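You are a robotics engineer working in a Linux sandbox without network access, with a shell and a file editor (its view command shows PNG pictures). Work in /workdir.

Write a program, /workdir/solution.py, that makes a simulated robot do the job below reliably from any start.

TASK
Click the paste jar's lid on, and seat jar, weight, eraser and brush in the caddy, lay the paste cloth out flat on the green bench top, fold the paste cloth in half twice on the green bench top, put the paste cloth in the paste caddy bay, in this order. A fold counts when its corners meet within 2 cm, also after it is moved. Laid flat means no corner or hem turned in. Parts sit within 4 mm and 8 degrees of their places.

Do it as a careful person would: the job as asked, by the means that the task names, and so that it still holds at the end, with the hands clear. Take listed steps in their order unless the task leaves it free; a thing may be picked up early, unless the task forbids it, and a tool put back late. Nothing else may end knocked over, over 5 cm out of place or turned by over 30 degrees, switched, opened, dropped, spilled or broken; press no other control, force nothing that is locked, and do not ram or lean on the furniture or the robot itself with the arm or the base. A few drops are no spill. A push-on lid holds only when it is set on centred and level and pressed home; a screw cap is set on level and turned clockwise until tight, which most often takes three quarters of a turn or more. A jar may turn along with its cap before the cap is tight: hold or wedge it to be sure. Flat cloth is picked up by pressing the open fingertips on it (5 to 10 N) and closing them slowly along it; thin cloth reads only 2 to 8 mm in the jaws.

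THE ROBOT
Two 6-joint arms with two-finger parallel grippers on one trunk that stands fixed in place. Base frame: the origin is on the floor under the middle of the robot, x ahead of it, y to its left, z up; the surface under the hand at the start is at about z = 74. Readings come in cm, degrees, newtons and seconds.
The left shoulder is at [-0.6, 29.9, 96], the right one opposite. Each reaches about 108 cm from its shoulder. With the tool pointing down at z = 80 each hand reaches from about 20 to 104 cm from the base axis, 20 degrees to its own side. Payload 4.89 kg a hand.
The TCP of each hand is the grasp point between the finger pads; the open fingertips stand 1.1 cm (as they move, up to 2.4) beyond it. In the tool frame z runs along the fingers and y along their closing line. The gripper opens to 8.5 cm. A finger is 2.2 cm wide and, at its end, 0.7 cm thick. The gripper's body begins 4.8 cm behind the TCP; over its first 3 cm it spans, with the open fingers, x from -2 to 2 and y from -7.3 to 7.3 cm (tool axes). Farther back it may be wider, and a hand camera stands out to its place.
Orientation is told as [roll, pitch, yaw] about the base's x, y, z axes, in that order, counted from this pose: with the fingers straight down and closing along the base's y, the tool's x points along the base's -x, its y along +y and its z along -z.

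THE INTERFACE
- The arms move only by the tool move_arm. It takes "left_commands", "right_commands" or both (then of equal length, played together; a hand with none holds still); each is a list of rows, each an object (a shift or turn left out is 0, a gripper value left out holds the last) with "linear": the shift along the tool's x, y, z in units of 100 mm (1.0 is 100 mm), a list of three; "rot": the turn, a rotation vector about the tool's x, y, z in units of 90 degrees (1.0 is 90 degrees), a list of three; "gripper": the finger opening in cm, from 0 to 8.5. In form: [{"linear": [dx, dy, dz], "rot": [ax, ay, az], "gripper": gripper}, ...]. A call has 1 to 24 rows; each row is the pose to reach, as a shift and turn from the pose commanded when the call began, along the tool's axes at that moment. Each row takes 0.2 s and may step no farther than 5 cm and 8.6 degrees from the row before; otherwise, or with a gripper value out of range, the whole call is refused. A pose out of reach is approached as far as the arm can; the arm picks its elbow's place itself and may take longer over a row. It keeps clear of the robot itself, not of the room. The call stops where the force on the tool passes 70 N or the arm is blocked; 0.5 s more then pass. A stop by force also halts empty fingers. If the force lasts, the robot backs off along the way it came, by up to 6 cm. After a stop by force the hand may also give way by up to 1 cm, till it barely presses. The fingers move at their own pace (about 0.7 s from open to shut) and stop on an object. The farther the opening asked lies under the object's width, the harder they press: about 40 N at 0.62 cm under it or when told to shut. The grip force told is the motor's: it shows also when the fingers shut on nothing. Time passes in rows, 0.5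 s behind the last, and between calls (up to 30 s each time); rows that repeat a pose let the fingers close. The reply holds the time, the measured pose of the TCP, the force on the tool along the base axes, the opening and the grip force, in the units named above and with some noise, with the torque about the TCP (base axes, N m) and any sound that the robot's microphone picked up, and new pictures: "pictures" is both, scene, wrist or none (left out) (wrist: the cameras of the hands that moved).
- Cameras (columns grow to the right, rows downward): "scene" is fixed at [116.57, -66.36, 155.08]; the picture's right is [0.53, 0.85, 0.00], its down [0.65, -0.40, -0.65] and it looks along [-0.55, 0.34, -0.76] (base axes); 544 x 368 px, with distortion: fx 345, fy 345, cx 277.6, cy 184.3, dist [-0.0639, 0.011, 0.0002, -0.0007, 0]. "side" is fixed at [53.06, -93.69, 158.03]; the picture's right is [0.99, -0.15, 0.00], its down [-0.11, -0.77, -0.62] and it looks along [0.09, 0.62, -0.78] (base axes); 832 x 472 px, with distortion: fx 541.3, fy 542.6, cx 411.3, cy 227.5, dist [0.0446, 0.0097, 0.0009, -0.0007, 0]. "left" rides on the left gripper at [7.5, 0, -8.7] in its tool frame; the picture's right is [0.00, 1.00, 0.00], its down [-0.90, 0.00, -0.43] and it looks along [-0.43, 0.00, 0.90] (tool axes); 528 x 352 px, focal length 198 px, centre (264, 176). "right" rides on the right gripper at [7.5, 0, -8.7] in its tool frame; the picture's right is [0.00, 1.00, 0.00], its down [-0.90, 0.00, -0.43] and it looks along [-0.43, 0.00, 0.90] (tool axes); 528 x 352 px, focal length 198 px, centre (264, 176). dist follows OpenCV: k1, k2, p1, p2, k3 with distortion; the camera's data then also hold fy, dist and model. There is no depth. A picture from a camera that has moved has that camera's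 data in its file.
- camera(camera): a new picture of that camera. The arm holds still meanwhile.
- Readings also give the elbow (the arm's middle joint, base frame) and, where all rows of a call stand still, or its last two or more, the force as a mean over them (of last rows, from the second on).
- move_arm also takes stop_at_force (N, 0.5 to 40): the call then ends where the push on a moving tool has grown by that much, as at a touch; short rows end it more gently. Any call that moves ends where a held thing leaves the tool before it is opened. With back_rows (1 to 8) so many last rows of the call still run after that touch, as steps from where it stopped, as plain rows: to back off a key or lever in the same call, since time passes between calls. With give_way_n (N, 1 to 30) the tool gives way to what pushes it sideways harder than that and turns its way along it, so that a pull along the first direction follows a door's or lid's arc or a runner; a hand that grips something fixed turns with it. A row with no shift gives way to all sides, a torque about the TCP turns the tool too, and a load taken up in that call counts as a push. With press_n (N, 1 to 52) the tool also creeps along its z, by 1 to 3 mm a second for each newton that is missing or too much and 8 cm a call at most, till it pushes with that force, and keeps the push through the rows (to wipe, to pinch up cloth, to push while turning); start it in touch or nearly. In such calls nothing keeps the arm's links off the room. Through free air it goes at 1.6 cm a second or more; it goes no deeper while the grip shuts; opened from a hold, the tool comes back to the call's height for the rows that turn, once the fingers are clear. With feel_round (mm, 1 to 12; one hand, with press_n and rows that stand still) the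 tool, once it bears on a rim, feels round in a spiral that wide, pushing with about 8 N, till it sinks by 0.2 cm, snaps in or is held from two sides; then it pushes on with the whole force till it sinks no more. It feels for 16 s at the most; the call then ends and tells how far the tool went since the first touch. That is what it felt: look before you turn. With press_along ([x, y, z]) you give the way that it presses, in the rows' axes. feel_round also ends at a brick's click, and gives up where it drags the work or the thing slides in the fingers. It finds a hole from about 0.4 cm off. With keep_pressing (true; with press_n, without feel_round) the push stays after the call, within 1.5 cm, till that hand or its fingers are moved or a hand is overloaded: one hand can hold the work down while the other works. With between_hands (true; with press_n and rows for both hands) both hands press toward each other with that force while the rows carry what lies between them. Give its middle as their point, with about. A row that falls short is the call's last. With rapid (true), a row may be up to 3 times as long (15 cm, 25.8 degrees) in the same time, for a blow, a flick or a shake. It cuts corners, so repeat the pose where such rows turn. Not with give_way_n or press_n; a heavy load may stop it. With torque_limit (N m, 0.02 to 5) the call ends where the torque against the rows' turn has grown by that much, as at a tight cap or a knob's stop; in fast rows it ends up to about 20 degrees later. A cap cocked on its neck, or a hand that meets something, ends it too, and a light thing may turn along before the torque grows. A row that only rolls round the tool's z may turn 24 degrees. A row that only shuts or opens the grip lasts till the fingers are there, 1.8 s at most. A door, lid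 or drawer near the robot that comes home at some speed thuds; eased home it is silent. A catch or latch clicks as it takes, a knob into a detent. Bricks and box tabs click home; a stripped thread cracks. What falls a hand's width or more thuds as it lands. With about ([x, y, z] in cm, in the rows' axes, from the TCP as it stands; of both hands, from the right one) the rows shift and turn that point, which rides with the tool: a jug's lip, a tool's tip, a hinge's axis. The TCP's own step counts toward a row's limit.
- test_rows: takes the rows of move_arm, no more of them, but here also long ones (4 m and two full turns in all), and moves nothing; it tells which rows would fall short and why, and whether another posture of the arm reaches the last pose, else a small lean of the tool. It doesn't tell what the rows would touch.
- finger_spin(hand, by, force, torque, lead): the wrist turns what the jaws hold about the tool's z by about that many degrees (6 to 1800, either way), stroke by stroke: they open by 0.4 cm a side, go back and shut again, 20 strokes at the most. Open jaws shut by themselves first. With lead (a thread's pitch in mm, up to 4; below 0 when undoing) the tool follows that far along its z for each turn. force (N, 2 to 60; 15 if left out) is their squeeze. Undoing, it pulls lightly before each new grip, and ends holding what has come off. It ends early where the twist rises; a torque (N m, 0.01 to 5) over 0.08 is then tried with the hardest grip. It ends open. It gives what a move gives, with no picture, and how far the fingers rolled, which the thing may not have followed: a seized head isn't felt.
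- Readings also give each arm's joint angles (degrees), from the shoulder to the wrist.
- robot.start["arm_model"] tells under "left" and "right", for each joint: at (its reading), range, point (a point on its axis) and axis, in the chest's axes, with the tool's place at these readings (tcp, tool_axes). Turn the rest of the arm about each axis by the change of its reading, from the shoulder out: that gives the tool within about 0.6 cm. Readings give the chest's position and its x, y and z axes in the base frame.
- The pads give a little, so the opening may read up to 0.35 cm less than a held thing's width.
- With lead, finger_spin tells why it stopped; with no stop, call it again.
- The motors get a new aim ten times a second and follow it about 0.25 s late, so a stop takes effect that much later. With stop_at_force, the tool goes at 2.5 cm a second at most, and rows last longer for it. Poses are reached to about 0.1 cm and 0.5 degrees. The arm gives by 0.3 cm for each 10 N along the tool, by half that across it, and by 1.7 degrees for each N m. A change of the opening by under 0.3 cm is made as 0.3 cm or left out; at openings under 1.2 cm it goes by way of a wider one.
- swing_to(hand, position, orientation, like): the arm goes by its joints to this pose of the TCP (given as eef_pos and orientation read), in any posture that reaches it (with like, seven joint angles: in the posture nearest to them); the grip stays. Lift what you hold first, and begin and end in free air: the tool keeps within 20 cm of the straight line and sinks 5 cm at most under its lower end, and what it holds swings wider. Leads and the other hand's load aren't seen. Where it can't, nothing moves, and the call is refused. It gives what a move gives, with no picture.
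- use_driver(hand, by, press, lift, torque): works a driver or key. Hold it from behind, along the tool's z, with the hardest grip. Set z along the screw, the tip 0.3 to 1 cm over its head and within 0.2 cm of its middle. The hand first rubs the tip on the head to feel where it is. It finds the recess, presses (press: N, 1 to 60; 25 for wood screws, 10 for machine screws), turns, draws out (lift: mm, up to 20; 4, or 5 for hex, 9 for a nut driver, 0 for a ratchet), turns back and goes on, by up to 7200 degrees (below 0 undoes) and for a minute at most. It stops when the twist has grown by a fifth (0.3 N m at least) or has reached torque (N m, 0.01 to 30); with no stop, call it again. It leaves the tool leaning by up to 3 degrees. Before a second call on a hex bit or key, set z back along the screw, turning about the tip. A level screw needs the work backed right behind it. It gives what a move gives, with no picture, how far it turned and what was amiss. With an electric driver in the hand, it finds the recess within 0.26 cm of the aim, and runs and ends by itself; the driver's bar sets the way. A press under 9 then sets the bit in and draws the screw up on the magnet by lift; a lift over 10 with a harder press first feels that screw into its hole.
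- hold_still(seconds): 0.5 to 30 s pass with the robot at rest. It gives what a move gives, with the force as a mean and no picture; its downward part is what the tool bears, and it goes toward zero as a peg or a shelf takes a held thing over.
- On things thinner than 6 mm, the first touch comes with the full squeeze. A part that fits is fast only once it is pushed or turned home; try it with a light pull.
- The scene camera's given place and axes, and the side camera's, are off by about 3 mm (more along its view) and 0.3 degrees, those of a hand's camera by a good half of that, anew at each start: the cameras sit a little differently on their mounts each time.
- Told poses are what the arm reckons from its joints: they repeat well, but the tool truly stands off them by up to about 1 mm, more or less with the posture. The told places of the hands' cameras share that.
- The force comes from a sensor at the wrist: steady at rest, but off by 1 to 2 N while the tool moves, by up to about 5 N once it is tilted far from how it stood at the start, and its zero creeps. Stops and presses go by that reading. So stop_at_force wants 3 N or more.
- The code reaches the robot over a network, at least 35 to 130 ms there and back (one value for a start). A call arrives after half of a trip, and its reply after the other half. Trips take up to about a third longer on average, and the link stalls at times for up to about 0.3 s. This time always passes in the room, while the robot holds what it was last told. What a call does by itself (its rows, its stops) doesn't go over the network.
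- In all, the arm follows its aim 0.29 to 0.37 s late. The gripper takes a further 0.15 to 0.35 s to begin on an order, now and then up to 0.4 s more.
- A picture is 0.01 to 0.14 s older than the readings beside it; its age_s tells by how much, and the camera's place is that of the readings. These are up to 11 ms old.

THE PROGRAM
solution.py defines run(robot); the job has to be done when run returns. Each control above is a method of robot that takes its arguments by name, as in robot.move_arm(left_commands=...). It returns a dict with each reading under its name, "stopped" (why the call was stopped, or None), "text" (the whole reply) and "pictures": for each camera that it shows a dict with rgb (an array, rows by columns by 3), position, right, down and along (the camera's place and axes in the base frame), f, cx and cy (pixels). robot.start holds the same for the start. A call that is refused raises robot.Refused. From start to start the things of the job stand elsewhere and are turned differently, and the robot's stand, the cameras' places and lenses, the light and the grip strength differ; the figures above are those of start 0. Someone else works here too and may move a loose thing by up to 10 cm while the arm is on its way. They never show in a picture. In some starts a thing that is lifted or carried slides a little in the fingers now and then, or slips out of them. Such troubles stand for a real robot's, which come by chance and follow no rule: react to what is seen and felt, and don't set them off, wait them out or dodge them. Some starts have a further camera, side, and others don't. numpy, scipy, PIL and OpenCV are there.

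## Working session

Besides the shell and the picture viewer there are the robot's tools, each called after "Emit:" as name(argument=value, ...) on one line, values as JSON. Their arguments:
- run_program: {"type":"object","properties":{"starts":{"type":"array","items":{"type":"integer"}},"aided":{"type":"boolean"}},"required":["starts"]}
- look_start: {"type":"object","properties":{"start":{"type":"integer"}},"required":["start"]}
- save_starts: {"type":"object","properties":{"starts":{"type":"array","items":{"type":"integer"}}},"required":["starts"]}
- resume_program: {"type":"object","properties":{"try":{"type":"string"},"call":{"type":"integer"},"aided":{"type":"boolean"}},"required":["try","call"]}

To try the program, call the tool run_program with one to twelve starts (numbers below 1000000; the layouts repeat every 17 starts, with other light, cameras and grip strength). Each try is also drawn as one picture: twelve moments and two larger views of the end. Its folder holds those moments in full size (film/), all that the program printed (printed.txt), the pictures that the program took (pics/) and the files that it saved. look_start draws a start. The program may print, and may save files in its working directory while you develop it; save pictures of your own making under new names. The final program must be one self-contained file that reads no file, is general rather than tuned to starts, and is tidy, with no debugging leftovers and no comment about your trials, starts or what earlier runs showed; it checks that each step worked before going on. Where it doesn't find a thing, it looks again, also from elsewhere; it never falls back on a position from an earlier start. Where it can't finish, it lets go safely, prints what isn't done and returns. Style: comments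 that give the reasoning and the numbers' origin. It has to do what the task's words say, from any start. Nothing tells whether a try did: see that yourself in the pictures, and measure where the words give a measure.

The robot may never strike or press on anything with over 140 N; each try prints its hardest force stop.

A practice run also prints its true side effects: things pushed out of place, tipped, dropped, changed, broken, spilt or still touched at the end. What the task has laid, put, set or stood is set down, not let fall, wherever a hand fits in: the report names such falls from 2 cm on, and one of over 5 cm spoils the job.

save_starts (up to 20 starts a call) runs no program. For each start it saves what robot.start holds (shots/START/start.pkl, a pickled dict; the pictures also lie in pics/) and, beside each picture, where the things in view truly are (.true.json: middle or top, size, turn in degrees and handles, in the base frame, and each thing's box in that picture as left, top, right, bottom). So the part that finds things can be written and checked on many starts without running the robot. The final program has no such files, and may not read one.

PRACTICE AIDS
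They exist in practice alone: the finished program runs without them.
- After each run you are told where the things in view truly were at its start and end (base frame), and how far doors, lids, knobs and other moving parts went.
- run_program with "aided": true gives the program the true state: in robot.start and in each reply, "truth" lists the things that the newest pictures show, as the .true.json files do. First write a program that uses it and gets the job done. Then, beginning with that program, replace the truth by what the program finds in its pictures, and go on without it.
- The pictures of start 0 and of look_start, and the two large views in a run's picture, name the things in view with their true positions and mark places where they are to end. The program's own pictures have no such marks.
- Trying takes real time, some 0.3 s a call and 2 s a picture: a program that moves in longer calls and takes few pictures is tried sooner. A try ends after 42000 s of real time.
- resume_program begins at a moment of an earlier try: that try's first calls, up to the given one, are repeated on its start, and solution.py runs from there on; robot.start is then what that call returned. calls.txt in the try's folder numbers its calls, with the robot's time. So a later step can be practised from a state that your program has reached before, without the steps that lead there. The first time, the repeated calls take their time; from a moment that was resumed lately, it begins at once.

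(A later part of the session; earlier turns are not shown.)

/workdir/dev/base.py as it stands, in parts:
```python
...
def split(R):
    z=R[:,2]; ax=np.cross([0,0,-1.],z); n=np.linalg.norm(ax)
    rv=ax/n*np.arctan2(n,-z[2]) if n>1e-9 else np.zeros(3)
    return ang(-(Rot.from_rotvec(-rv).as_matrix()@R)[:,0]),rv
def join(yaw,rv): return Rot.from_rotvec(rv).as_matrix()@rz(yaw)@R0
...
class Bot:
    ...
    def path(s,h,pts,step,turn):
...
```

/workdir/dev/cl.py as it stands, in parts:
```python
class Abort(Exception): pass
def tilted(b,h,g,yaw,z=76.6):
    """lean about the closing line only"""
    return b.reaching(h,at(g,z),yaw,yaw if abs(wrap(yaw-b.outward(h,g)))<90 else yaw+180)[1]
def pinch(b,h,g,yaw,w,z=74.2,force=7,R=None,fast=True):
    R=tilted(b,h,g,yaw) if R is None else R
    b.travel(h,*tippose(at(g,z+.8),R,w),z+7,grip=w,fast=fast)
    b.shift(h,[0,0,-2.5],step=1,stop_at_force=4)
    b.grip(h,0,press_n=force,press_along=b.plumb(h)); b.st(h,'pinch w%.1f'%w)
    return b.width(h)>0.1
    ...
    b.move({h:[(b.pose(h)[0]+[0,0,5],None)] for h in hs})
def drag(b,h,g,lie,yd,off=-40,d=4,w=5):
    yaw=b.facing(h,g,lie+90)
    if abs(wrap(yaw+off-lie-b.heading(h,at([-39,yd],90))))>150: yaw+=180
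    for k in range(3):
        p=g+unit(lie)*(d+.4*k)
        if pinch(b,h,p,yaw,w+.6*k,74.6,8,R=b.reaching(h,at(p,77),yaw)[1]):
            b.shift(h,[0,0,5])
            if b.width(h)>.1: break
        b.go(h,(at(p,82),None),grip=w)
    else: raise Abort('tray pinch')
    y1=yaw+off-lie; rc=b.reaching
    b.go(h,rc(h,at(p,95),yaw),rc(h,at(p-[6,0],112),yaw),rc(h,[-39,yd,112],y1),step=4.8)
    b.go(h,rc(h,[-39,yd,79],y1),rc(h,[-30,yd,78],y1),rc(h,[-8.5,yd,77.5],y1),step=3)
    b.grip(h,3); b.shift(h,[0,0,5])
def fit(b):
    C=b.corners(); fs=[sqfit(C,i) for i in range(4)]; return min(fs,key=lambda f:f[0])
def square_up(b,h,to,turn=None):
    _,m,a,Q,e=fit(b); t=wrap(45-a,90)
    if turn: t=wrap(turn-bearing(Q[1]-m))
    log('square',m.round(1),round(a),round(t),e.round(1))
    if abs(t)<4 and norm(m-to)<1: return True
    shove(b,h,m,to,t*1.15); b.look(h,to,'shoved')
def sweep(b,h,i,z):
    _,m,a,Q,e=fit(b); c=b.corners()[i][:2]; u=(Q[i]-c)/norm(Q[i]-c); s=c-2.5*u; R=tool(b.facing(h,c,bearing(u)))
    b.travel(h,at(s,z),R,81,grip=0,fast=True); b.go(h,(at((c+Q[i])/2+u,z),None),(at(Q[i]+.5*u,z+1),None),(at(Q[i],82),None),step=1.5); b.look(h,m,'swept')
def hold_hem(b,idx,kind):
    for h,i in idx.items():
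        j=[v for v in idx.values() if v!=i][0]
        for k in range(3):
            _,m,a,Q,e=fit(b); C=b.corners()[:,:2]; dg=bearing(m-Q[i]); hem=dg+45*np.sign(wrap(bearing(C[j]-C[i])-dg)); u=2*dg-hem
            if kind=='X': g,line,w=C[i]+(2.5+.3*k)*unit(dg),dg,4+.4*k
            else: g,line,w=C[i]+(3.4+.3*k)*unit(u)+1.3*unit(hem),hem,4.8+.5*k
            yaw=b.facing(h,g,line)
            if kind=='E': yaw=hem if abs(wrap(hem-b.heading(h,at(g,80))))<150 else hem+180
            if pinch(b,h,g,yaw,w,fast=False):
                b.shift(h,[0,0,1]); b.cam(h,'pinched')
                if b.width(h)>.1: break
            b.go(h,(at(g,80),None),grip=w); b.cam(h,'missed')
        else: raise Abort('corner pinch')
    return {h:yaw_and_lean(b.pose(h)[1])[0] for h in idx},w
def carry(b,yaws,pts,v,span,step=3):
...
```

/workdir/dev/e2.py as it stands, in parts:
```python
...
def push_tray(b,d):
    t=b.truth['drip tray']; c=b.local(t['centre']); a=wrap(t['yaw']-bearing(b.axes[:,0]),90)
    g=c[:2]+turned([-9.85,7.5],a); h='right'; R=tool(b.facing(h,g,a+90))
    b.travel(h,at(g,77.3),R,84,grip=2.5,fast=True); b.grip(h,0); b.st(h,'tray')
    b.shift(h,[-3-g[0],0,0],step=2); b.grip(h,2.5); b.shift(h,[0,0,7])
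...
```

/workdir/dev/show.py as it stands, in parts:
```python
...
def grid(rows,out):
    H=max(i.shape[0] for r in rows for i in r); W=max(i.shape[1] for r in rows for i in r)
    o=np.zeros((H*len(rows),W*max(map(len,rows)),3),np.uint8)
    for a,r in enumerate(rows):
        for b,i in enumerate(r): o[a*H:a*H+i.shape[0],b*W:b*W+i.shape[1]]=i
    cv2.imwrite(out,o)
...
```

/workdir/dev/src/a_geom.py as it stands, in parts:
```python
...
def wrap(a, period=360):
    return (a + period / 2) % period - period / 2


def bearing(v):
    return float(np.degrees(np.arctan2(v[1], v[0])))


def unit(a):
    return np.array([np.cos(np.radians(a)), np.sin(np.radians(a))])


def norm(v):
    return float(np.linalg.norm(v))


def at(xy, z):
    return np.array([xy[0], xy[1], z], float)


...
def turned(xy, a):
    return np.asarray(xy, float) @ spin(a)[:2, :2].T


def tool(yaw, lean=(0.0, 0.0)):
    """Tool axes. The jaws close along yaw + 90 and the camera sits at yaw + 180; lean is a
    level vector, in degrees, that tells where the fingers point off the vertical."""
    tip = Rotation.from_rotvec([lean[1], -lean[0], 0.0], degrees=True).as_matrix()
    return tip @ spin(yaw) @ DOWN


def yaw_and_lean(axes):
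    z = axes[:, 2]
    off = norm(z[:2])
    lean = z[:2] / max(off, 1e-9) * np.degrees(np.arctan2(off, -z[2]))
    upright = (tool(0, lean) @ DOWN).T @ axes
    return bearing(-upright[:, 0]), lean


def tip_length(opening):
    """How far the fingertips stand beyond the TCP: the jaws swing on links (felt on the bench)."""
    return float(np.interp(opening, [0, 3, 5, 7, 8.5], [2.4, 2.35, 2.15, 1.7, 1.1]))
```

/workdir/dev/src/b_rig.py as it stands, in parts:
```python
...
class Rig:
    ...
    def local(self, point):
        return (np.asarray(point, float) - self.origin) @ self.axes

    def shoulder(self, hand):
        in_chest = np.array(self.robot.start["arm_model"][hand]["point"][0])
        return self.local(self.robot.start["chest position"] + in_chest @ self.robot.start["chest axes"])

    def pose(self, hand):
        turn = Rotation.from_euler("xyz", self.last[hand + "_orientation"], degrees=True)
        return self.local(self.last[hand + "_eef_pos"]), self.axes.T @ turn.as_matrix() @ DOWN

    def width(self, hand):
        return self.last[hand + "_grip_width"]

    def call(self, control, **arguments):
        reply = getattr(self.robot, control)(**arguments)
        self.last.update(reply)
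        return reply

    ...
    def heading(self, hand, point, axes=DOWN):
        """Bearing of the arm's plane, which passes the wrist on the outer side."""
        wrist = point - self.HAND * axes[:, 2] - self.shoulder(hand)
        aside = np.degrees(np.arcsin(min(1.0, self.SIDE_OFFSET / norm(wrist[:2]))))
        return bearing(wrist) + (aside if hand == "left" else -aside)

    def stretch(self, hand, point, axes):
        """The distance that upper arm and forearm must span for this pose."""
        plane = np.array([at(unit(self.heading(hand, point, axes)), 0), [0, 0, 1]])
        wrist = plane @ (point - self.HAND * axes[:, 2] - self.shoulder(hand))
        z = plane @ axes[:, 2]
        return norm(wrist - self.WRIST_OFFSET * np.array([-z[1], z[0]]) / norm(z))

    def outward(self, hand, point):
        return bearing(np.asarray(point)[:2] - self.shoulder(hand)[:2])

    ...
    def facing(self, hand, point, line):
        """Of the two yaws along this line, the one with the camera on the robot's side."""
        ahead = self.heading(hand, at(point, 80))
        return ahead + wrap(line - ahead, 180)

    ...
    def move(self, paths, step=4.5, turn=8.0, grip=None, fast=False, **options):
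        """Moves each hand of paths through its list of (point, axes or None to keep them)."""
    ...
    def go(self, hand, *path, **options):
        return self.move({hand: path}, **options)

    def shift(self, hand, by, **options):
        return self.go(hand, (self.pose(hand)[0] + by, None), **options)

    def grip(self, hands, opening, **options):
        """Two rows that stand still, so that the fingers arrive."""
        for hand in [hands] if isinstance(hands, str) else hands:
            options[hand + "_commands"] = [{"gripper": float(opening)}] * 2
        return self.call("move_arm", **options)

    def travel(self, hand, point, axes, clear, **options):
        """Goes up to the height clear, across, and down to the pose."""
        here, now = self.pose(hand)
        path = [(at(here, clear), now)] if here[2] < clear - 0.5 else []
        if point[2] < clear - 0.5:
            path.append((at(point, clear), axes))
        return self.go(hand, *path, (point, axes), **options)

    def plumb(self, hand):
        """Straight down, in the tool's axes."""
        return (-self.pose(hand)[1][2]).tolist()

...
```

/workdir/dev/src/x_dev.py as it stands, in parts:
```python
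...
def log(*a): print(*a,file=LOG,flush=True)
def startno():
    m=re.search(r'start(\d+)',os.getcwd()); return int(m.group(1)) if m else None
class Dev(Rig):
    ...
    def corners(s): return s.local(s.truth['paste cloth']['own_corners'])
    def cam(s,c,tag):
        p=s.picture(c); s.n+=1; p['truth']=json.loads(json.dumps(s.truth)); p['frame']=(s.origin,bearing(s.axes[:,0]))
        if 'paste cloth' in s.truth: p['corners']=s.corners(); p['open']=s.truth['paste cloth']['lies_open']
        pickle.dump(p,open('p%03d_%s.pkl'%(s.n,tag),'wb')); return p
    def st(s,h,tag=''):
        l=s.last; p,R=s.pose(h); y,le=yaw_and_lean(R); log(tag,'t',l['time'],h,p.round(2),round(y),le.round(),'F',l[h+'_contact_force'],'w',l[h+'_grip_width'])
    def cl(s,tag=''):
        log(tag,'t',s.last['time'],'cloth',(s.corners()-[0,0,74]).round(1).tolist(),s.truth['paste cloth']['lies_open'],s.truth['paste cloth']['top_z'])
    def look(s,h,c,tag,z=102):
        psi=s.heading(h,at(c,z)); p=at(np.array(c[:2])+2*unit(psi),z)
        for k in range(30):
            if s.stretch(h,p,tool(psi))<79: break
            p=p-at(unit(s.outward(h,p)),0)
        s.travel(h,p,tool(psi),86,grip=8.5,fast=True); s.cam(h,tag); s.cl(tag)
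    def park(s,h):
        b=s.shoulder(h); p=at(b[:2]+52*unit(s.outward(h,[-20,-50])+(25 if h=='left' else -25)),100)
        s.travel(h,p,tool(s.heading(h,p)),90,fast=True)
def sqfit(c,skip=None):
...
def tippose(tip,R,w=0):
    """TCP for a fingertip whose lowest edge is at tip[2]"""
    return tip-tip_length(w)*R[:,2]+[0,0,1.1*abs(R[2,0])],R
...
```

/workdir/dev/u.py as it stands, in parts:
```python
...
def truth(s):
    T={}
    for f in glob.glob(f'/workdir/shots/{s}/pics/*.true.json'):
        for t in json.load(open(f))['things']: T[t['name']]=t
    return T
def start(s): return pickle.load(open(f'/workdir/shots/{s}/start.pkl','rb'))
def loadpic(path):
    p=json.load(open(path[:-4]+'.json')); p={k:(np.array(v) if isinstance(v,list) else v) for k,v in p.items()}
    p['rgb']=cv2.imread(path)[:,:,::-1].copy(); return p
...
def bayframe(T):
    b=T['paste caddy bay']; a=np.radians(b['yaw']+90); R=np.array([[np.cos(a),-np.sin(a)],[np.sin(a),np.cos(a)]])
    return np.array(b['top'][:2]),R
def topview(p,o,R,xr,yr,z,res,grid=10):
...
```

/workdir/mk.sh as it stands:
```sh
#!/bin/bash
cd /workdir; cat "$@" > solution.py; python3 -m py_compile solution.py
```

View /workdir/dev/m1.png

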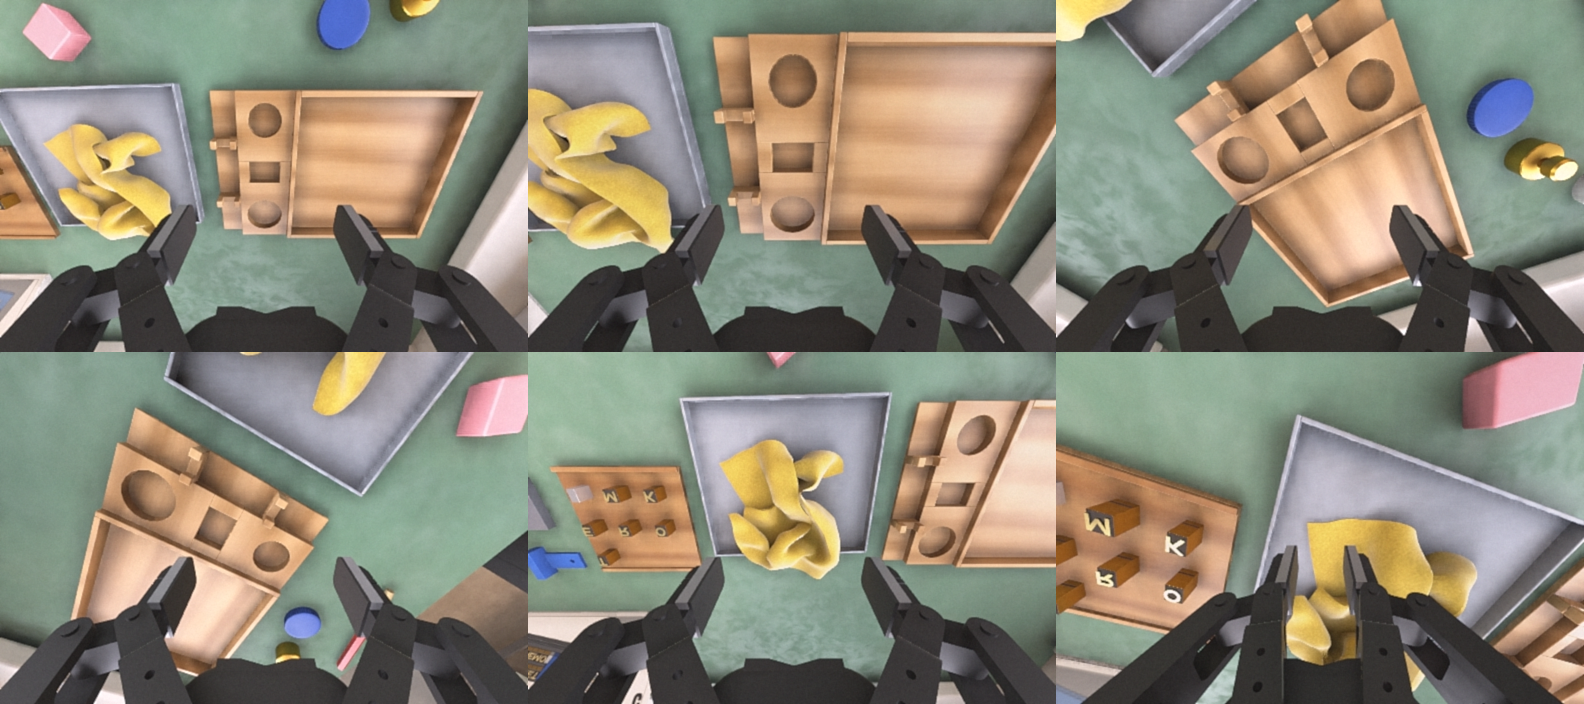

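```bash
cd /workdir; python3 -c "
import sys; sys.path.insert(0,'/workdir/dev')
from show import *
T=truth(0); o,R=bayframe(T)
P=[loadpic('/workdir/runs/002_start0/pics/%s_right.png'%n) for n in ('002','004','007','009','012')]
def tvs(z,xr,yr,res): return [topview(p,o,R,xr,yr,z,res,grid=0) for p in P]
def sc(z,xr,yr):
    G=[cv2.GaussianBlur(i.astype(np.float32).mean(2),(0,0),1.5) for i in tvs(z,xr,yr,20)]
    G=[g-cv2.GaussianBlur(g,(0,0),6) for g in G]; G=[g/g.std() for g in G[:4]]
    return np.mean([ (G[i]*G[j]).mean() for i in range(4) for j in range(i)])
for name,xr,yr in [('weight',(-10,-4.5),(-17,-11.8)),('eraser',(-3,2),(-17,-11.8)),('jar',(3,10),(-17,-11.8)),('fork',(-6,-3.5),(-20.6,-17.8)),('bay',(-8,8),(-5,5))]:
    zs=np.arange(74.4,79.5,.2); s=[sc(z,xr,yr) for z in zs]; print(name,' '.join('%.1f:%.2f'%(z,v) for z,v in zip(zs,s) if v>max(s)*.7))
ims=[]
for k,z in ((1,76.0),(2,76.0),(3,76.0)):
    im=topview(P[k],o,R,(-12,12),(-22.5,-8.5),z,34,grid=2); ims.append(im)
grid([ims],'/workdir/dev/m1.png')
"
```

```text
weight 75.4:0.73 75.6:0.85 75.8:0.85 76.0:0.73
eraser 75.2:0.62 75.4:0.79 75.6:0.88 75.8:0.84 76.0:0.71
jar 75.0:0.61 75.2:0.71 75.4:0.79 75.6:0.85 75.8:0.82 76.0:0.71
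fork 76.0:0.36 76.2:0.37 76.4:0.38 76.6:0.41 76.8:0.45 77.0:0.48 77.2:0.43
bay 74.4:0.05 74.6:0.04 74.8:0.04 75.0:0.04
```

View /workdir/dev/m1.png

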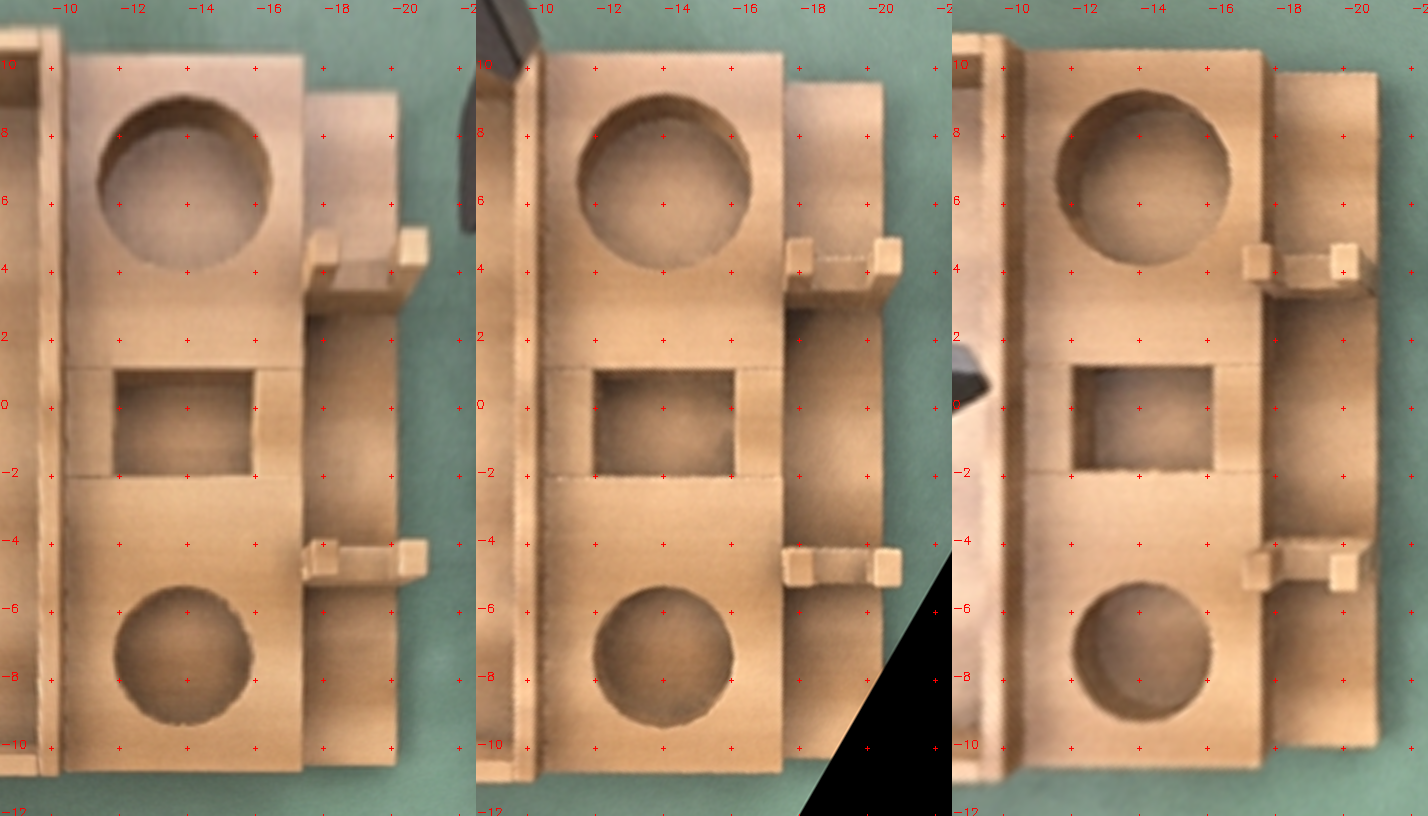

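```bash
cd /workdir
python3 -c "
import sys; sys.path.insert(0,'/workdir/dev')
from show import *
for s in range(17):
    T=truth(s); o,R=bayframe(T); f=lambda p:((np.array(p[:2])-o)@R).round(0).astype(int).tolist()
    print(s,[(n.split()[-1],f(T[n]['centre'])) for n in ('paste jar','jar lid','brass weight','eraser','paste brush') if n in T],round((T['paste brush']['yaw']-T['paste caddy bay']['yaw'])%180))
"
cat > dev/parts_dev.py <<'E'
NAMES={'lid':'jar lid','jar':'paste jar','weight':'brass weight','eraser':'eraser','brush':'paste brush'}
HEIGHT={'lid':1.2,'jar':5.2,'weight':4.3,'eraser':2.8,'brush':1.3}
RADIUS={'lid':2.6,'jar':2.6,'weight':2.0,'eraser':2.4,'brush':.75}
TIPZ={'lid':.2,'jar':3.1,'weight':1.25,'eraser':1.35,'brush':.2}
SEAT={'jar':(6.8,-14.05,74.8),'weight':(-7.1,-14.05,74.8),'eraser':(-.25,-14.05,74.8),'brush':(0,-19.1,76.2)}
def where(b,n):
    t=b.truth[NAMES[n]]; return b.local(t['centre'])[:2],t['yaw']-bearing(b.axes[:,0])+(90 if n=='brush' else 0)
def obstacles(b,skip):
    O=[]
    for n in NAMES:
        if n==skip: continue
        c,a=where(b,n)
        O+=[(*(c+s*unit(a)),RADIUS[n],HEIGHT[n]) for s in (np.arange(-8,8.1,1) if n=='brush' else [0])]
    O+=[(-10.3,y,.3,3.4) for y in np.arange(-20,11,1.)]+[(-10.5,y,.3,1.8) for y in np.arange(-46,-23,1.)]
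    return np.array(O)
def room(O,c,yaw,w):
    q=turned(O[:,:2]-c,-yaw); far=w/2+1.5+np.clip(O[:,3]-2,0,3)*.7
    return float(np.min(np.hypot(np.maximum(abs(q[:,0])-1.1,0),np.maximum(abs(q[:,1])-far,0))-O[:,2]))
def grasp(n,foot,yaw,lean,w):
    R=tool(yaw,lean*unit(yaw)); c=.5 if n in('lid','brush') else .8
    return foot+[0,0,TIPZ[n]+1.1*abs(R[2,0])-c*R[2,2]]-(tip_length(w)-c)*R[:,2],R
def plan(b,h,n,c,a,to):
    O=obstacles(b,n); w0=2*RADIUS[n]; opts=[]
    if n=='eraser': pairs=[(a+90+i*180,j*180,4.0,0) for i in(0,1) for j in(0,1)]+[(a+i*180,90+j*180,3.0,12) for i in(0,1) for j in(0,1)]
    elif n=='brush': pairs=[(a+i*180,j*180,1.3,0) for i in(0,1) for j in(0,1)]
    else: pairs=[(b.outward(h,c)+i,b.outward(h,to),w0,0) for i in range(-90,91,10)]
    for y0,y1,w,cost in pairs:
        for lean in sorted(range(-30,27,2),key=abs):
            P=[grasp(n,at(c,74),y0,lean,w),grasp(n,to,y1,lean,w)]
            if all(b.stretch(h,p+[0,0,4],R)<b.SPAN for p,R in P):
                rolls=[abs(wrap(y-b.heading(h,*p))) for y,p in zip((y0,y1),P)]
                if max(rolls)<168: opts.append((cost+abs(lean)+sum(rolls)*.03+25*max(0,1.0-room(O,c,y0,w)),y0,y1,lean,w))
                break
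    log('plan',n,np.round(min(opts),1),'room',round(room(O,c,min(opts)[1],min(opts)[4]),1)); return min(opts)[1:]
def above(b,h,p,R,z):
    q=at(p,z)
    while b.stretch(h,q,R)>b.SPAN: q=q-at(unit(b.outward(h,q)),0)*.5
    return q,R
def snd(r): return [l for l in r['text'].split('\n') if not re.match(r'(left|right|chest|time)',l)]
def carry_part(b,h,n,to):
    c,a=where(b,n); y0,y1,lean,w=plan(b,h,n,c,a,to); p,R=grasp(n,at(c,74),y0,lean,w)
    b.travel(h,*above(b,h,p,R,85),85,grip=8.5,fast=True); b.cam(h,'over_'+n)
    b.go(h,(p+[0,0,HEIGHT[n]-TIPZ[n]+.7],R),grip=w+1.6); b.go(h,(p,R),step=1.5,stop_at_force=8); b.grip(h,0); b.st(h,'gripped '+n)
    q,R1=grasp(n,to,y1,lean,w)
    b.go(h,(p+[0,0,4],R),above(b,h,p,R,87),above(b,h,q,R1,87),(q+[0,0,4],R1)); b.cam(h,'held_'+n)
    b.go(h,(q+[0,0,1.4],R1)); r=b.go(h,(q-[0,0,.6],R1),step=.4,stop_at_force=4); dz=b.pose(h)[0][2]-q[2]; log('touch',n,round(dz,2),snd(r))
    if n=='lid':
        r=b.call('move_arm',**{h+'_commands':[{}]*8},press_n=25,press_along=b.plumb(h),feel_round=2); log('press25',round(b.pose(h)[0][2]-q[2],2),b.last[h+'_contact_force'],snd(r))
        r=b.call('move_arm',**{h+'_commands':[{}]*8},press_n=48,press_along=b.plumb(h)); log('press48',round(b.pose(h)[0][2]-q[2],2),b.last[h+'_contact_force'],snd(r))
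    elif dz>.45:
        r=b.call('move_arm',**{h+'_commands':[{}]*4},press_n=10,press_along=b.plumb(h),feel_round=4); log('feel',(b.pose(h)[0]-q).round(2),snd(r))
    b.grip(h,w+.9); p,R=b.pose(h); b.go(h,(p+[0,0,4],R),above(b,h,p,R,87)); b.grip(h,8.5); b.cam(h,'set_'+n)
    t=b.truth[NAMES[n]]; log('SET',n,(b.local(t['centre'])-to).round(2),t['foot_top_z'],t['tilt'],round(where(b,n)[1]%180))
def parts(b):
    h=min(('left','right'),key=lambda h:norm(b.shoulder(h)[:2]-[6.8,-14])); b.park('left' if h=='right' else 'right')
    for y in (-30,-2): b.look(h,[-20,y],'strip',z=98)
    for dy in (-70,0,70):
        y=b.outward(h,[0,-12])+dy; R=tool(y); b.go(h,above(b,h,np.array([0,-12,0]),R,88),fast=True); b.cam(h,'caddy')
    carry_part(b,h,'lid',at(where(b,'jar')[0],78.0))
    for n in SEAT: carry_part(b,h,n,np.array(SEAT[n]))
    b.look(h,[0,-12],'seated',z=92)
E
python3 - <<'E'
s=open('/workdir/dev/cl.py').read()
s=s[:s.index('def drag(')]+'''def drag(b,h,g,lie,yd,off=-40,d=4,w=5):
    yaw=b.facing(h,g,lie+90)
    if abs(wrap(yaw+off-lie-b.heading(h,at([-39,yd],90))))>150 and norm(yaw_and_lean(tilted(b,h,g+4*unit(lie),yaw))[1])<1: yaw+=180
    for k in range(3):
        p=g+unit(lie)*(d+.4*k)
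        if pinch(b,h,p,yaw,w+.6*k,74.6,8):
            b.shift(h,[0,0,3])
            if b.width(h)>.1: break
        b.go(h,(at(p,82),None),grip=w)
    else: raise Abort('tray pinch')
    y1=yaw+off-lie; rc=b.reaching
    b.go(h,rc(h,at(p,95),yaw),rc(h,at(p-[6,0],112),yaw),rc(h,[-39,yd,112],y1),step=4.8)
    b.go(h,rc(h,[-39,yd,79],y1),rc(h,[-30,yd,78],y1),rc(h,[-9,yd,77.5],y1),step=3)
    b.grip(h,3); b.shift(h,[0,0,5])
def fit(b):
    C=b.corners(); fs=[sqfit(C,i) for i in range(4)]; return min(fs,key=lambda f:f[0])
def shove(b,h,m,to,turn,force=4):
    psi=b.heading(h,at(m,76)); y=psi-turn/2
    b.travel(h,at(m,76.4),tool(y),81,grip=8.5,fast=True)
    b.shift(h,[0,0,-3],step=1,stop_at_force=3); z=b.pose(h)[0][2]
    via=[(np.array([min(m[0],-21.5),to[1],z]),tool(y+turn*.7))] if abs(turn)>20 else []
    b.go(h,*via,(at(to,z),tool(y+turn)),step=1.5,turn=5,press_n=force)
def sweep(b,h,i,z):
    _,m,a,Q,e=fit(b); c=b.corners()[i][:2]; u=(Q[i]-m)/norm(Q[i]-m); s=c-2.5*u; R=tool(b.facing(h,c,bearing(u)))
    b.travel(h,at(s,z),R,81,grip=0,fast=True); b.go(h,(at((c+Q[i])/2+.5*u,z),None),(at(Q[i],z+1),None),(at(Q[i],82),None),step=1.5); b.look(h,m,'swept')
def hold(b,spots,u,w,spread=0,z=74.2,force=7):
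    """spots: hand -> function giving the corner now. returns hand -> (yaw, side lean)"""
    G={}
    for h,f in spots.items():
        o=[g for k,g in spots.items() if k!=h][0]
        for k in range(3):
            c=f(); inw=turned(u,90); inw=inw*np.sign(inw@(o()-c)); g=c+(w/2+1.0+.3*k)*u+1.3*inw
            yaw=bearing(inw)
            if abs(wrap(yaw-b.heading(h,at(g,80))))>140: yaw+=180
            lean=spread*inw; way=inw*np.sign(inw@unit(b.outward(h,g)))
            while b.stretch(h,*tippose(at(g,z+1),tool(yaw,lean),w))>b.SPAN and norm(lean)<30: lean=lean+2*way
            if pinch(b,h,g,yaw,w+.5*k,z,force,R=tool(yaw,lean),fast=False):
                b.shift(h,[0,0,1]); b.cam(h,'pinched')
                if b.width(h)>.1: break
            b.go(h,(at(g,80),None),grip=w); b.cam(h,'missed')
        else: raise Abort('corner pinch')
        G[h]=dict(yaw=yaw-bearing(u),side=-np.sign(inw@turned(u,90)),spread=spread,w=w+.5*k)
    return G
def carry(b,G,pts,u,span,step=3,flat=False):
    paths={}; v=turned(u,90)
    for h,g in G.items():
        paths[h]=[]; y=g['yaw']+bearing(u)
        for n,p in enumerate(pts):
            t=np.array(p,float)+at(g['side']*span/2*v,0); lean=-g['side']*g['spread']*v; way=unit(b.outward(h,t))
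            if flat and n==len(pts)-1 and abs(way@v)>.6: way=v*np.sign(way@v)
            while b.stretch(h,*tippose(t,tool(y,lean)))>80.3 and norm(lean)<55: lean=lean+2*way
            paths[h].append(tippose(t,tool(y,lean)))
    r=b.move(paths,step=step)
    if r['stopped'] or min(b.width(h) for h in G)<.1: raise Abort('lost')
def letgo(b,G,extra=0,force=3):
    for h,g in G.items():
        b.shift(h,[0,0,-3],step=1,stop_at_force=3); b.grip(h,g['w']+extra,press_n=force,press_along=b.plumb(h))
    b.move({h:[(b.pose(h)[0]-5*b.pose(h)[1][:,2],None)] for h in G})
def underfold(b,G,p0,u,span,bottom,tag,z=0,fwd=12.5,extra=0):
    w=np.mean([g['w'] for g in G.values()]); L=24-w; inset=w/2+1; P=lambda s,h:at(p0+s*u,74.2+h)
    carry(b,G,[P(3,8),P(-2,L+2)],u,span,step=4.5); b.cl('hang')
    carry(b,G,[P(-2,L-.5),P(3,L-2),P(fwd,L-11.5)],u,span,step=2); [b.cam(h,tag+'half') for h in G]; b.cl('half')
    p0,u2=bottom(); u=u2 if u2@u>.9 else u
    carry(b,G,[P(8.5,L-14),P(inset+2,3+z),P(inset,2.2+z),P(inset,1.2+z)],u,span,step=2,flat=True); b.cam('right',tag+'end'); b.cl('end')
    letgo(b,G,extra)
'''
open('/workdir/dev/cl.py','w').write(s)
E
cat > dev/e5.py <<'E'
STARTS=[0,4,5,8,12,13,1,2,3,10,11,9]
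def push_tray(b,x):
    t=b.truth['drip tray']; c=b.local(t['centre']); a=wrap(t['yaw']-bearing(b.axes[:,0]),90)
    g=c[:2]+turned([-9.85,7.5],a); h='right'; R=tool(b.facing(h,g,a+90))
    b.travel(h,at(g,77.3),R,84,grip=2.5,fast=True); b.grip(h,0); b.st(h,'tray')
    b.shift(h,[x-g[0],0,0],step=2); b.grip(h,2.5); b.shift(h,[0,0,7])
def job(b,k):
    parts(b); skew=b.shoulder('left')[0]<-100; Y=np.array([0,1.]); X=np.array([1.,0])
    g=b.corners()[1][:2]+4*unit(52); h=min(('right','left'),key=lambda h:norm(yaw_and_lean(tilted(b,h,g,b.facing(h,g,142)))[1]))
    if h=='right': b.park('left')
    b.look(h,[-3,-36],'tray',z=95)
    if skew: push_tray(b,-2); b.look(h,[4,-36],'tray2',z=95)
    yc=-35.5 if skew else -61; yd=-38 if skew else -62
    drag(b,h,b.corners()[1][:2],52,yd,off=[-40,-30][k%2])
    if h=='left': b.park(h); h='right'
    b.look(h,[-20,yd],'laid'); to=np.array([-17.5,yc-1.5]); C=b.corners()[:,:2]; m=fit(b)[1]
    i=0 if norm(C[0]-C[1])>norm(C[2]-C[1])-1.5 else 2; sg=1 if i==0 else -1
    shove(b,h,m,to,-sg*50); b.look(h,to,'shoved')
    C=b.corners()[:,:2]
    if abs(norm(C[i]-C[3])-25)>3: raise Abort('no hem')
    corner=lambda i:(lambda:b.corners()[i][:2]); w=[4.8,4.4][k//2%2]; extra=[0,.7][k//4%2]; L=24-w
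    u=turned(C[i]-C[3],-90*sg)/norm(C[i]-C[3]); b.park('right')
    G=hold(b,{'left':corner(3),'right':corner(i)},u,w); u=-sg*Y; p0=np.array([-17.7,yc])-12.5*u; P=lambda s,z:at(p0+s*u,74.2+z)
    carry(b,G,[P(6,8),P(17,L+3),P(26,L+2)],u,22.4,step=4.5)
    carry(b,G,[P(26,L-.5),P(21,L-2),P(w/2+4,4),P(w/2+1,2.5),P(w/2+1,1)],u,22.4,step=2.5,flat=True); letgo(b,G,extra)
    b.park('left'); b.look(h,to,'relaid')
    for n in range(3):
        e=fit(b)[4]; j=int(np.argmax(e+b.corners()[:,2]-74))
        if e[j]+b.corners()[j][2]-74>2.2: sweep(b,h,j,76.95)
    C=b.corners()[:,:2]; pick=lambda v:int(np.argmax(C@v)); nl,fl,nr,fr=pick([-1,1]),pick([1,1]),pick([-1,-1]),pick([1,-1])
    u=turned(C[fl]-C[nl],-90)/norm(C[fl]-C[nl]); b.park('right'); G=hold(b,{'left':corner(nl),'right':corner(fl)},u,w)
    def bottom():
        C=b.corners()[:,:2]; return C[[nr,fr]].mean(0),turned(C[fr]-C[nr],-90)/norm(C[fr]-C[nr])
    underfold(b,G,np.array([-17.7,yc+12.5]),-Y,22.4,bottom,'f1',extra=extra)
    b.park('left'); b.look(h,[-18,yc+5],'fold1',z=95); C=b.corners(); log('FOLD1',(C[nl]-C[nr]).round(1),(C[fl]-C[fr]).round(1))
    C=C[:,:2]; near=C[[nl,nr]].mean(0); u=C[[fl,fr]].mean(0)-near; u/=norm(u); W=11.9; v=turned(u,-90); w2=[4.8,5.6][k%2]; spread=[20,26][k//2%2]
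    b.park('right'); op=lambda:b.corners()[[nl,nr],:2].mean(0); fixed=near+W*v
    G=hold(b,{'left':op,'right':lambda:fixed},u,w2,spread,74.4,9)
    def bottom():
        c=b.corners()[[fl,fr],:2].mean(0); return c-Y*W/2,X
    underfold(b,G,np.array([-27.5,near[1]-W/2-1]),X,W-2.6,bottom,'f2',z=.5,fwd=[12,10][k//6],extra=extra)
    b.park('left'); C=b.corners(); c=C[:,:2].mean(0); b.look(h,c+[6,-6],'fold2',z=90); C=b.corners(); log('FOLD2',round(max(norm(p-q) for p in C for q in C),1),(C-at(c,74)).round(1).tolist())
    if not skew: b.park('right'); h='left'
    kind=k%3; d,w,line=[(4.2,5.5,45),(3.5,6,-45),(8.3,8,-45)][kind]; g=c+d*unit(-45); yaw=b.facing(h,g,line)
    if not pinch(b,h,g,yaw,w,74.8,10): raise Abort('packet')
    t=np.array([0.,0])+(d-8.3)*unit(-45); rc=b.reaching; tp=lambda xy,z:tippose(at(xy,z),tilted(b,h,xy,yaw,z+2.4))
    b.go(h,rc(h,at(g,94),yaw)); b.cam('scene','carried'); b.cl('carried')
    b.go(h,rc(h,at(t+(8.3-d)*1.6*unit(-45),94),yaw),rc(h,at(t+(8.3-d)*1.6*unit(-45),88),yaw),tp(t,78),step=3)
    letgo(b,{h:{'w':w}}); b.look(h,[0,0],'bay',z=92); C=b.corners(); log('BAY',kind,round(max(norm(p-q) for p in C for q in C),1))
def run(robot):
    b=Dev(robot); t0=time.time()
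    try: job(b,STARTS.index(startno()))
    except Abort as e: log('ABORT',e); b.cam('right','abort')
    except Exception:
        import traceback; log(traceback.format_exc())
    print(time.time()-t0)
E
./mk.sh dev/src/a_geom.py dev/src/b_rig.py dev/src/x_dev.py dev/cl.py dev/parts_dev.py dev/e5.py
cat > dev/fake.py <<'E'
"""kinematic stand-in for the robot, to catch crashes and reach faults before a real run"""
import sys,numpy as np,copy; sys.path.insert(0,'/workdir/dev')
import u
from scipy.spatial.transform import Rotation as Rot
D=np.diag([-1.,1,-1])
class Fake:
    def __init__(s,n):
        s.start=u.start(n); T=u.truth(n)
        if 'drip tray' not in T: o,R=u.bayframe(T); T['drip tray']={'name':'drip tray','centre':list(o+R@[0,-35])+[75],'yaw':T['paste caddy bay']['yaw']}
        s.start['truth']=list(T.values()); s.o=dict(s.start); s.hook=None
    def move_arm(s,**k):
        for h in('left','right'):
            rows=k.get(h+'_commands')
            if not rows: continue
            p=np.array(s.o[h+'_eef_pos']); R=Rot.from_euler('xyz',s.o[h+'_orientation'],degrees=True).as_matrix()@D
            r=rows[-1]; f=.4 if 'stop_at_force' in k and np.linalg.norm(r.get('linear',[0]))>.2 else 1
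            s.o[h+'_eef_pos']=p+R@np.array(r.get('linear',[0,0,0]))*10*f
            s.o[h+'_orientation']=Rot.from_matrix(R@Rot.from_rotvec(np.array(r.get('rot',[0,0,0]))*np.pi/2).as_matrix()@D).as_euler('xyz',degrees=True)
            if 'gripper' in r: s.o[h+'_grip_width']=max(r['gripper'],.3)
            s.o['time']+=.2*len(rows)+.5
            if s.hook: s.hook(h)
        return dict(s.o)
    def camera(s,camera): return dict(s.o)
E
mkdir -p /tmp/x_start0; cd /tmp/x_start0; python3 -c "
import sys; sys.path.insert(0,'/workdir/dev'); from fake import *
exec(open('/workdir/solution.py').read())
for n in range(17):
    f=Fake(n); b=Dev(f); b.cam=lambda *a:None; log('==',n); parts(b)
"; grep "plan\|==" log.txt | awk '/==/{printf "\n%s:",$2} /plan/{gsub(/[\[\]]/," "); printf " %s(lean %s room %s)",$2,$6,$NF}'
```

```text
0 [('jar', [-26, 9]), ('lid', [-17, -6]), ('weight', [-19, 1]), ('eraser', [-16, -36]), ('brush', [-26, -8])] 107
1 [('jar', [-17, -18]), ('lid', [-21, -28]), ('weight', [-17, -39]), ('eraser', [-23, -8]), ('brush', [-18, 5])] 62
2 [('jar', [-20, -7]), ('lid', [-26, -26]), ('weight', [-16, -20]), ('eraser', [-16, -32]), ('brush', [-29, -6])] 76
3 [('jar', [-21, 4]), ('lid', [-18, -25]), ('weight', [-20, -43]), ('eraser', [-18, -37]), ('brush', [-25, -14])] 80
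4 [('jar', [-24, 6]), ('lid', [-18, -15]), ('weight', [-23, -32]), ('eraser', [-17, -24]), ('brush', [-24, -9])] 90
5 [('jar', [-17, 9]), ('lid', [-21, -13]), ('weight', [-20, -39]), ('eraser', [-16, -5]), ('brush', [-21, -29])] 26
6 [('jar', [-21, 7]), ('lid', [-16, -22]), ('weight', [-24, -6]), ('eraser', [-17, -30]), ('brush', [-28, -30])] 98
7 [('jar', [-23, 4]), ('lid', [-14, -29]), ('weight', [-18, -19]), ('eraser', [-17, -38]), ('brush', [-27, -22])] 103
8 [('jar', [-16, 4]), ('lid', [-19, -15]), ('weight', [-25, -4]), ('eraser', [-22, -29]), ('brush', [-28, -17])] 68
9 [('jar', [-16, -6]), ('lid', [-24, -35]), ('weight', [-29, 1]), ('eraser', [-17, -26]), ('brush', [-23, -11])] 97
10 [('jar', [-23, 5]), ('lid', [-20, -8]), ('weight', [-17, -20]), ('eraser', [-27, -35]), ('brush', [-27, -10])] 75
11 [('jar', [-17, 1]), ('lid', [-16, -16]), ('weight', [-18, -32]), ('eraser', [-17, 9]), ('brush', [-22, -16])] 88
12 [('jar', [-25, -28]), ('lid', [-16, -6]), ('weight', [-25, -15]), ('eraser', [-16, -20]), ('brush', [-21, 6])] 127
13 [('jar', [-17, -5]), ('lid', [-18, -41]), ('weight', [-19, 5]), ('eraser', [-14, -32]), ('brush', [-26, -19])] 53
14 [('jar', [-16, -27]), ('lid', [-26, 2]), ('weight', [-25, -12]), ('eraser', [-17, -15]), ('brush', [-18, 8])] 75
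15 [('jar', [-24, 5]), ('lid', [-20, -18]), ('weight', [-12, -25]), ('eraser', [-18, -43]), ('brush', [-28, -12])] 88
16 [('jar', [-20, 13]), ('lid', [-23, -18]), ('weight', [-25, -28]), ('eraser', [-15, -4]), ('brush', [-20, -40])] 67

0: lid(lean 0. room 1.4) jar(lean 0. room 3.0) weight(lean 0. room 1.1) eraser(lean 0. room 2.3) brush(lean 0. room 4.6)
1: lid(lean 0. room 1.6) jar(lean 4. room 3.7) weight(lean 0. room 3.7) eraser(lean 0. room 4.5) brush(lean 0. room 3.6)
2: lid(lean 0. room 4.6) jar(lean 4. room 5.4) weight(lean 0. room 4.1) eraser(lean 0. room 2.0) brush(lean 0. room 2.2)
3: lid(lean 0. room 5.0) jar(lean 4. room 5.7) weight(lean 0. room 1.3) eraser(lean 0. room 3.4) brush(lean 0. room 7.5)
4: lid(lean 0. room 1.7) jar(lean 0. room 4.2) weight(lean 0. room 5.7) eraser(lean 0. room 3.0) brush(lean 0. room 4.1)
5: lid(lean 0. room 5.1) jar(lean 0. room 1.8) weight(lean 0. room 4.4) eraser(lean 0. room 3.0) brush(lean 0. room 3.8)
6: lid(lean 0. room 1.6) jar(lean 0. room 5.2) weight(lean 0. room 8.5) eraser(lean 0. room 3.0) brush(lean 0. room 5.3)
7: lid(lean 0. room 1.2) jar(lean 0. room 7.4) weight(lean 0. room 3.4) eraser(lean 0. room 3.8) brush(lean 0. room 4.2)
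8: lid(lean 0. room 3.1) jar(lean 0. room 1.5) weight(lean 0. room 2.9) eraser(lean 0. room 6.3) brush(lean 0. room 4.6)
9: lid(lean 0. room 6.1) jar(lean 0. room 1.5) weight(lean 0. room 2.2) eraser(lean 0. room 4.6) brush(lean 0. room 1.7)
10: lid(lean 0. room 3.2) jar(lean 2. room 3.8) weight(lean 0. room 5.3) eraser(lean 0. room 13.1) brush(lean 0. room 2.9)
11: lid(lean 0. room 4.1) jar(lean 14. room 1.3) weight(lean 0. room 5.0) eraser(lean 0. room 2.4) brush(lean 0. room 1.9)
12: lid(lean 0. room 1.3) jar(lean 0. room 5.2) weight(lean 0. room 2.8) eraser(lean 0. room 1.9) brush(lean 0. room 7.0)
13: lid(lean 0. room 3.8) jar(lean 0. room 1.8) weight(lean 0. room 3.1) eraser(lean 0. room 2.2) brush(lean 0. room 11.5)
14: lid(lean 0. room 1.3) jar(lean 0. room 1.9) weight(lean 0. room 1.7) eraser(lean 0. room 1.0) brush(lean 0. room 4.3)
15: lid(lean 0. room 5.8) jar(lean 4. room 5.6) weight(lean 0. room 0.1) eraser(lean 0. room 4.2) brush(lean 0. room 4.5)
16: lid(lean 2. room 4.9) jar(lean 2. room 4.8) weight(lean 0. room 4.3) eraser(lean 0. room 1.4) brush(lean 0. room 6.6)
```

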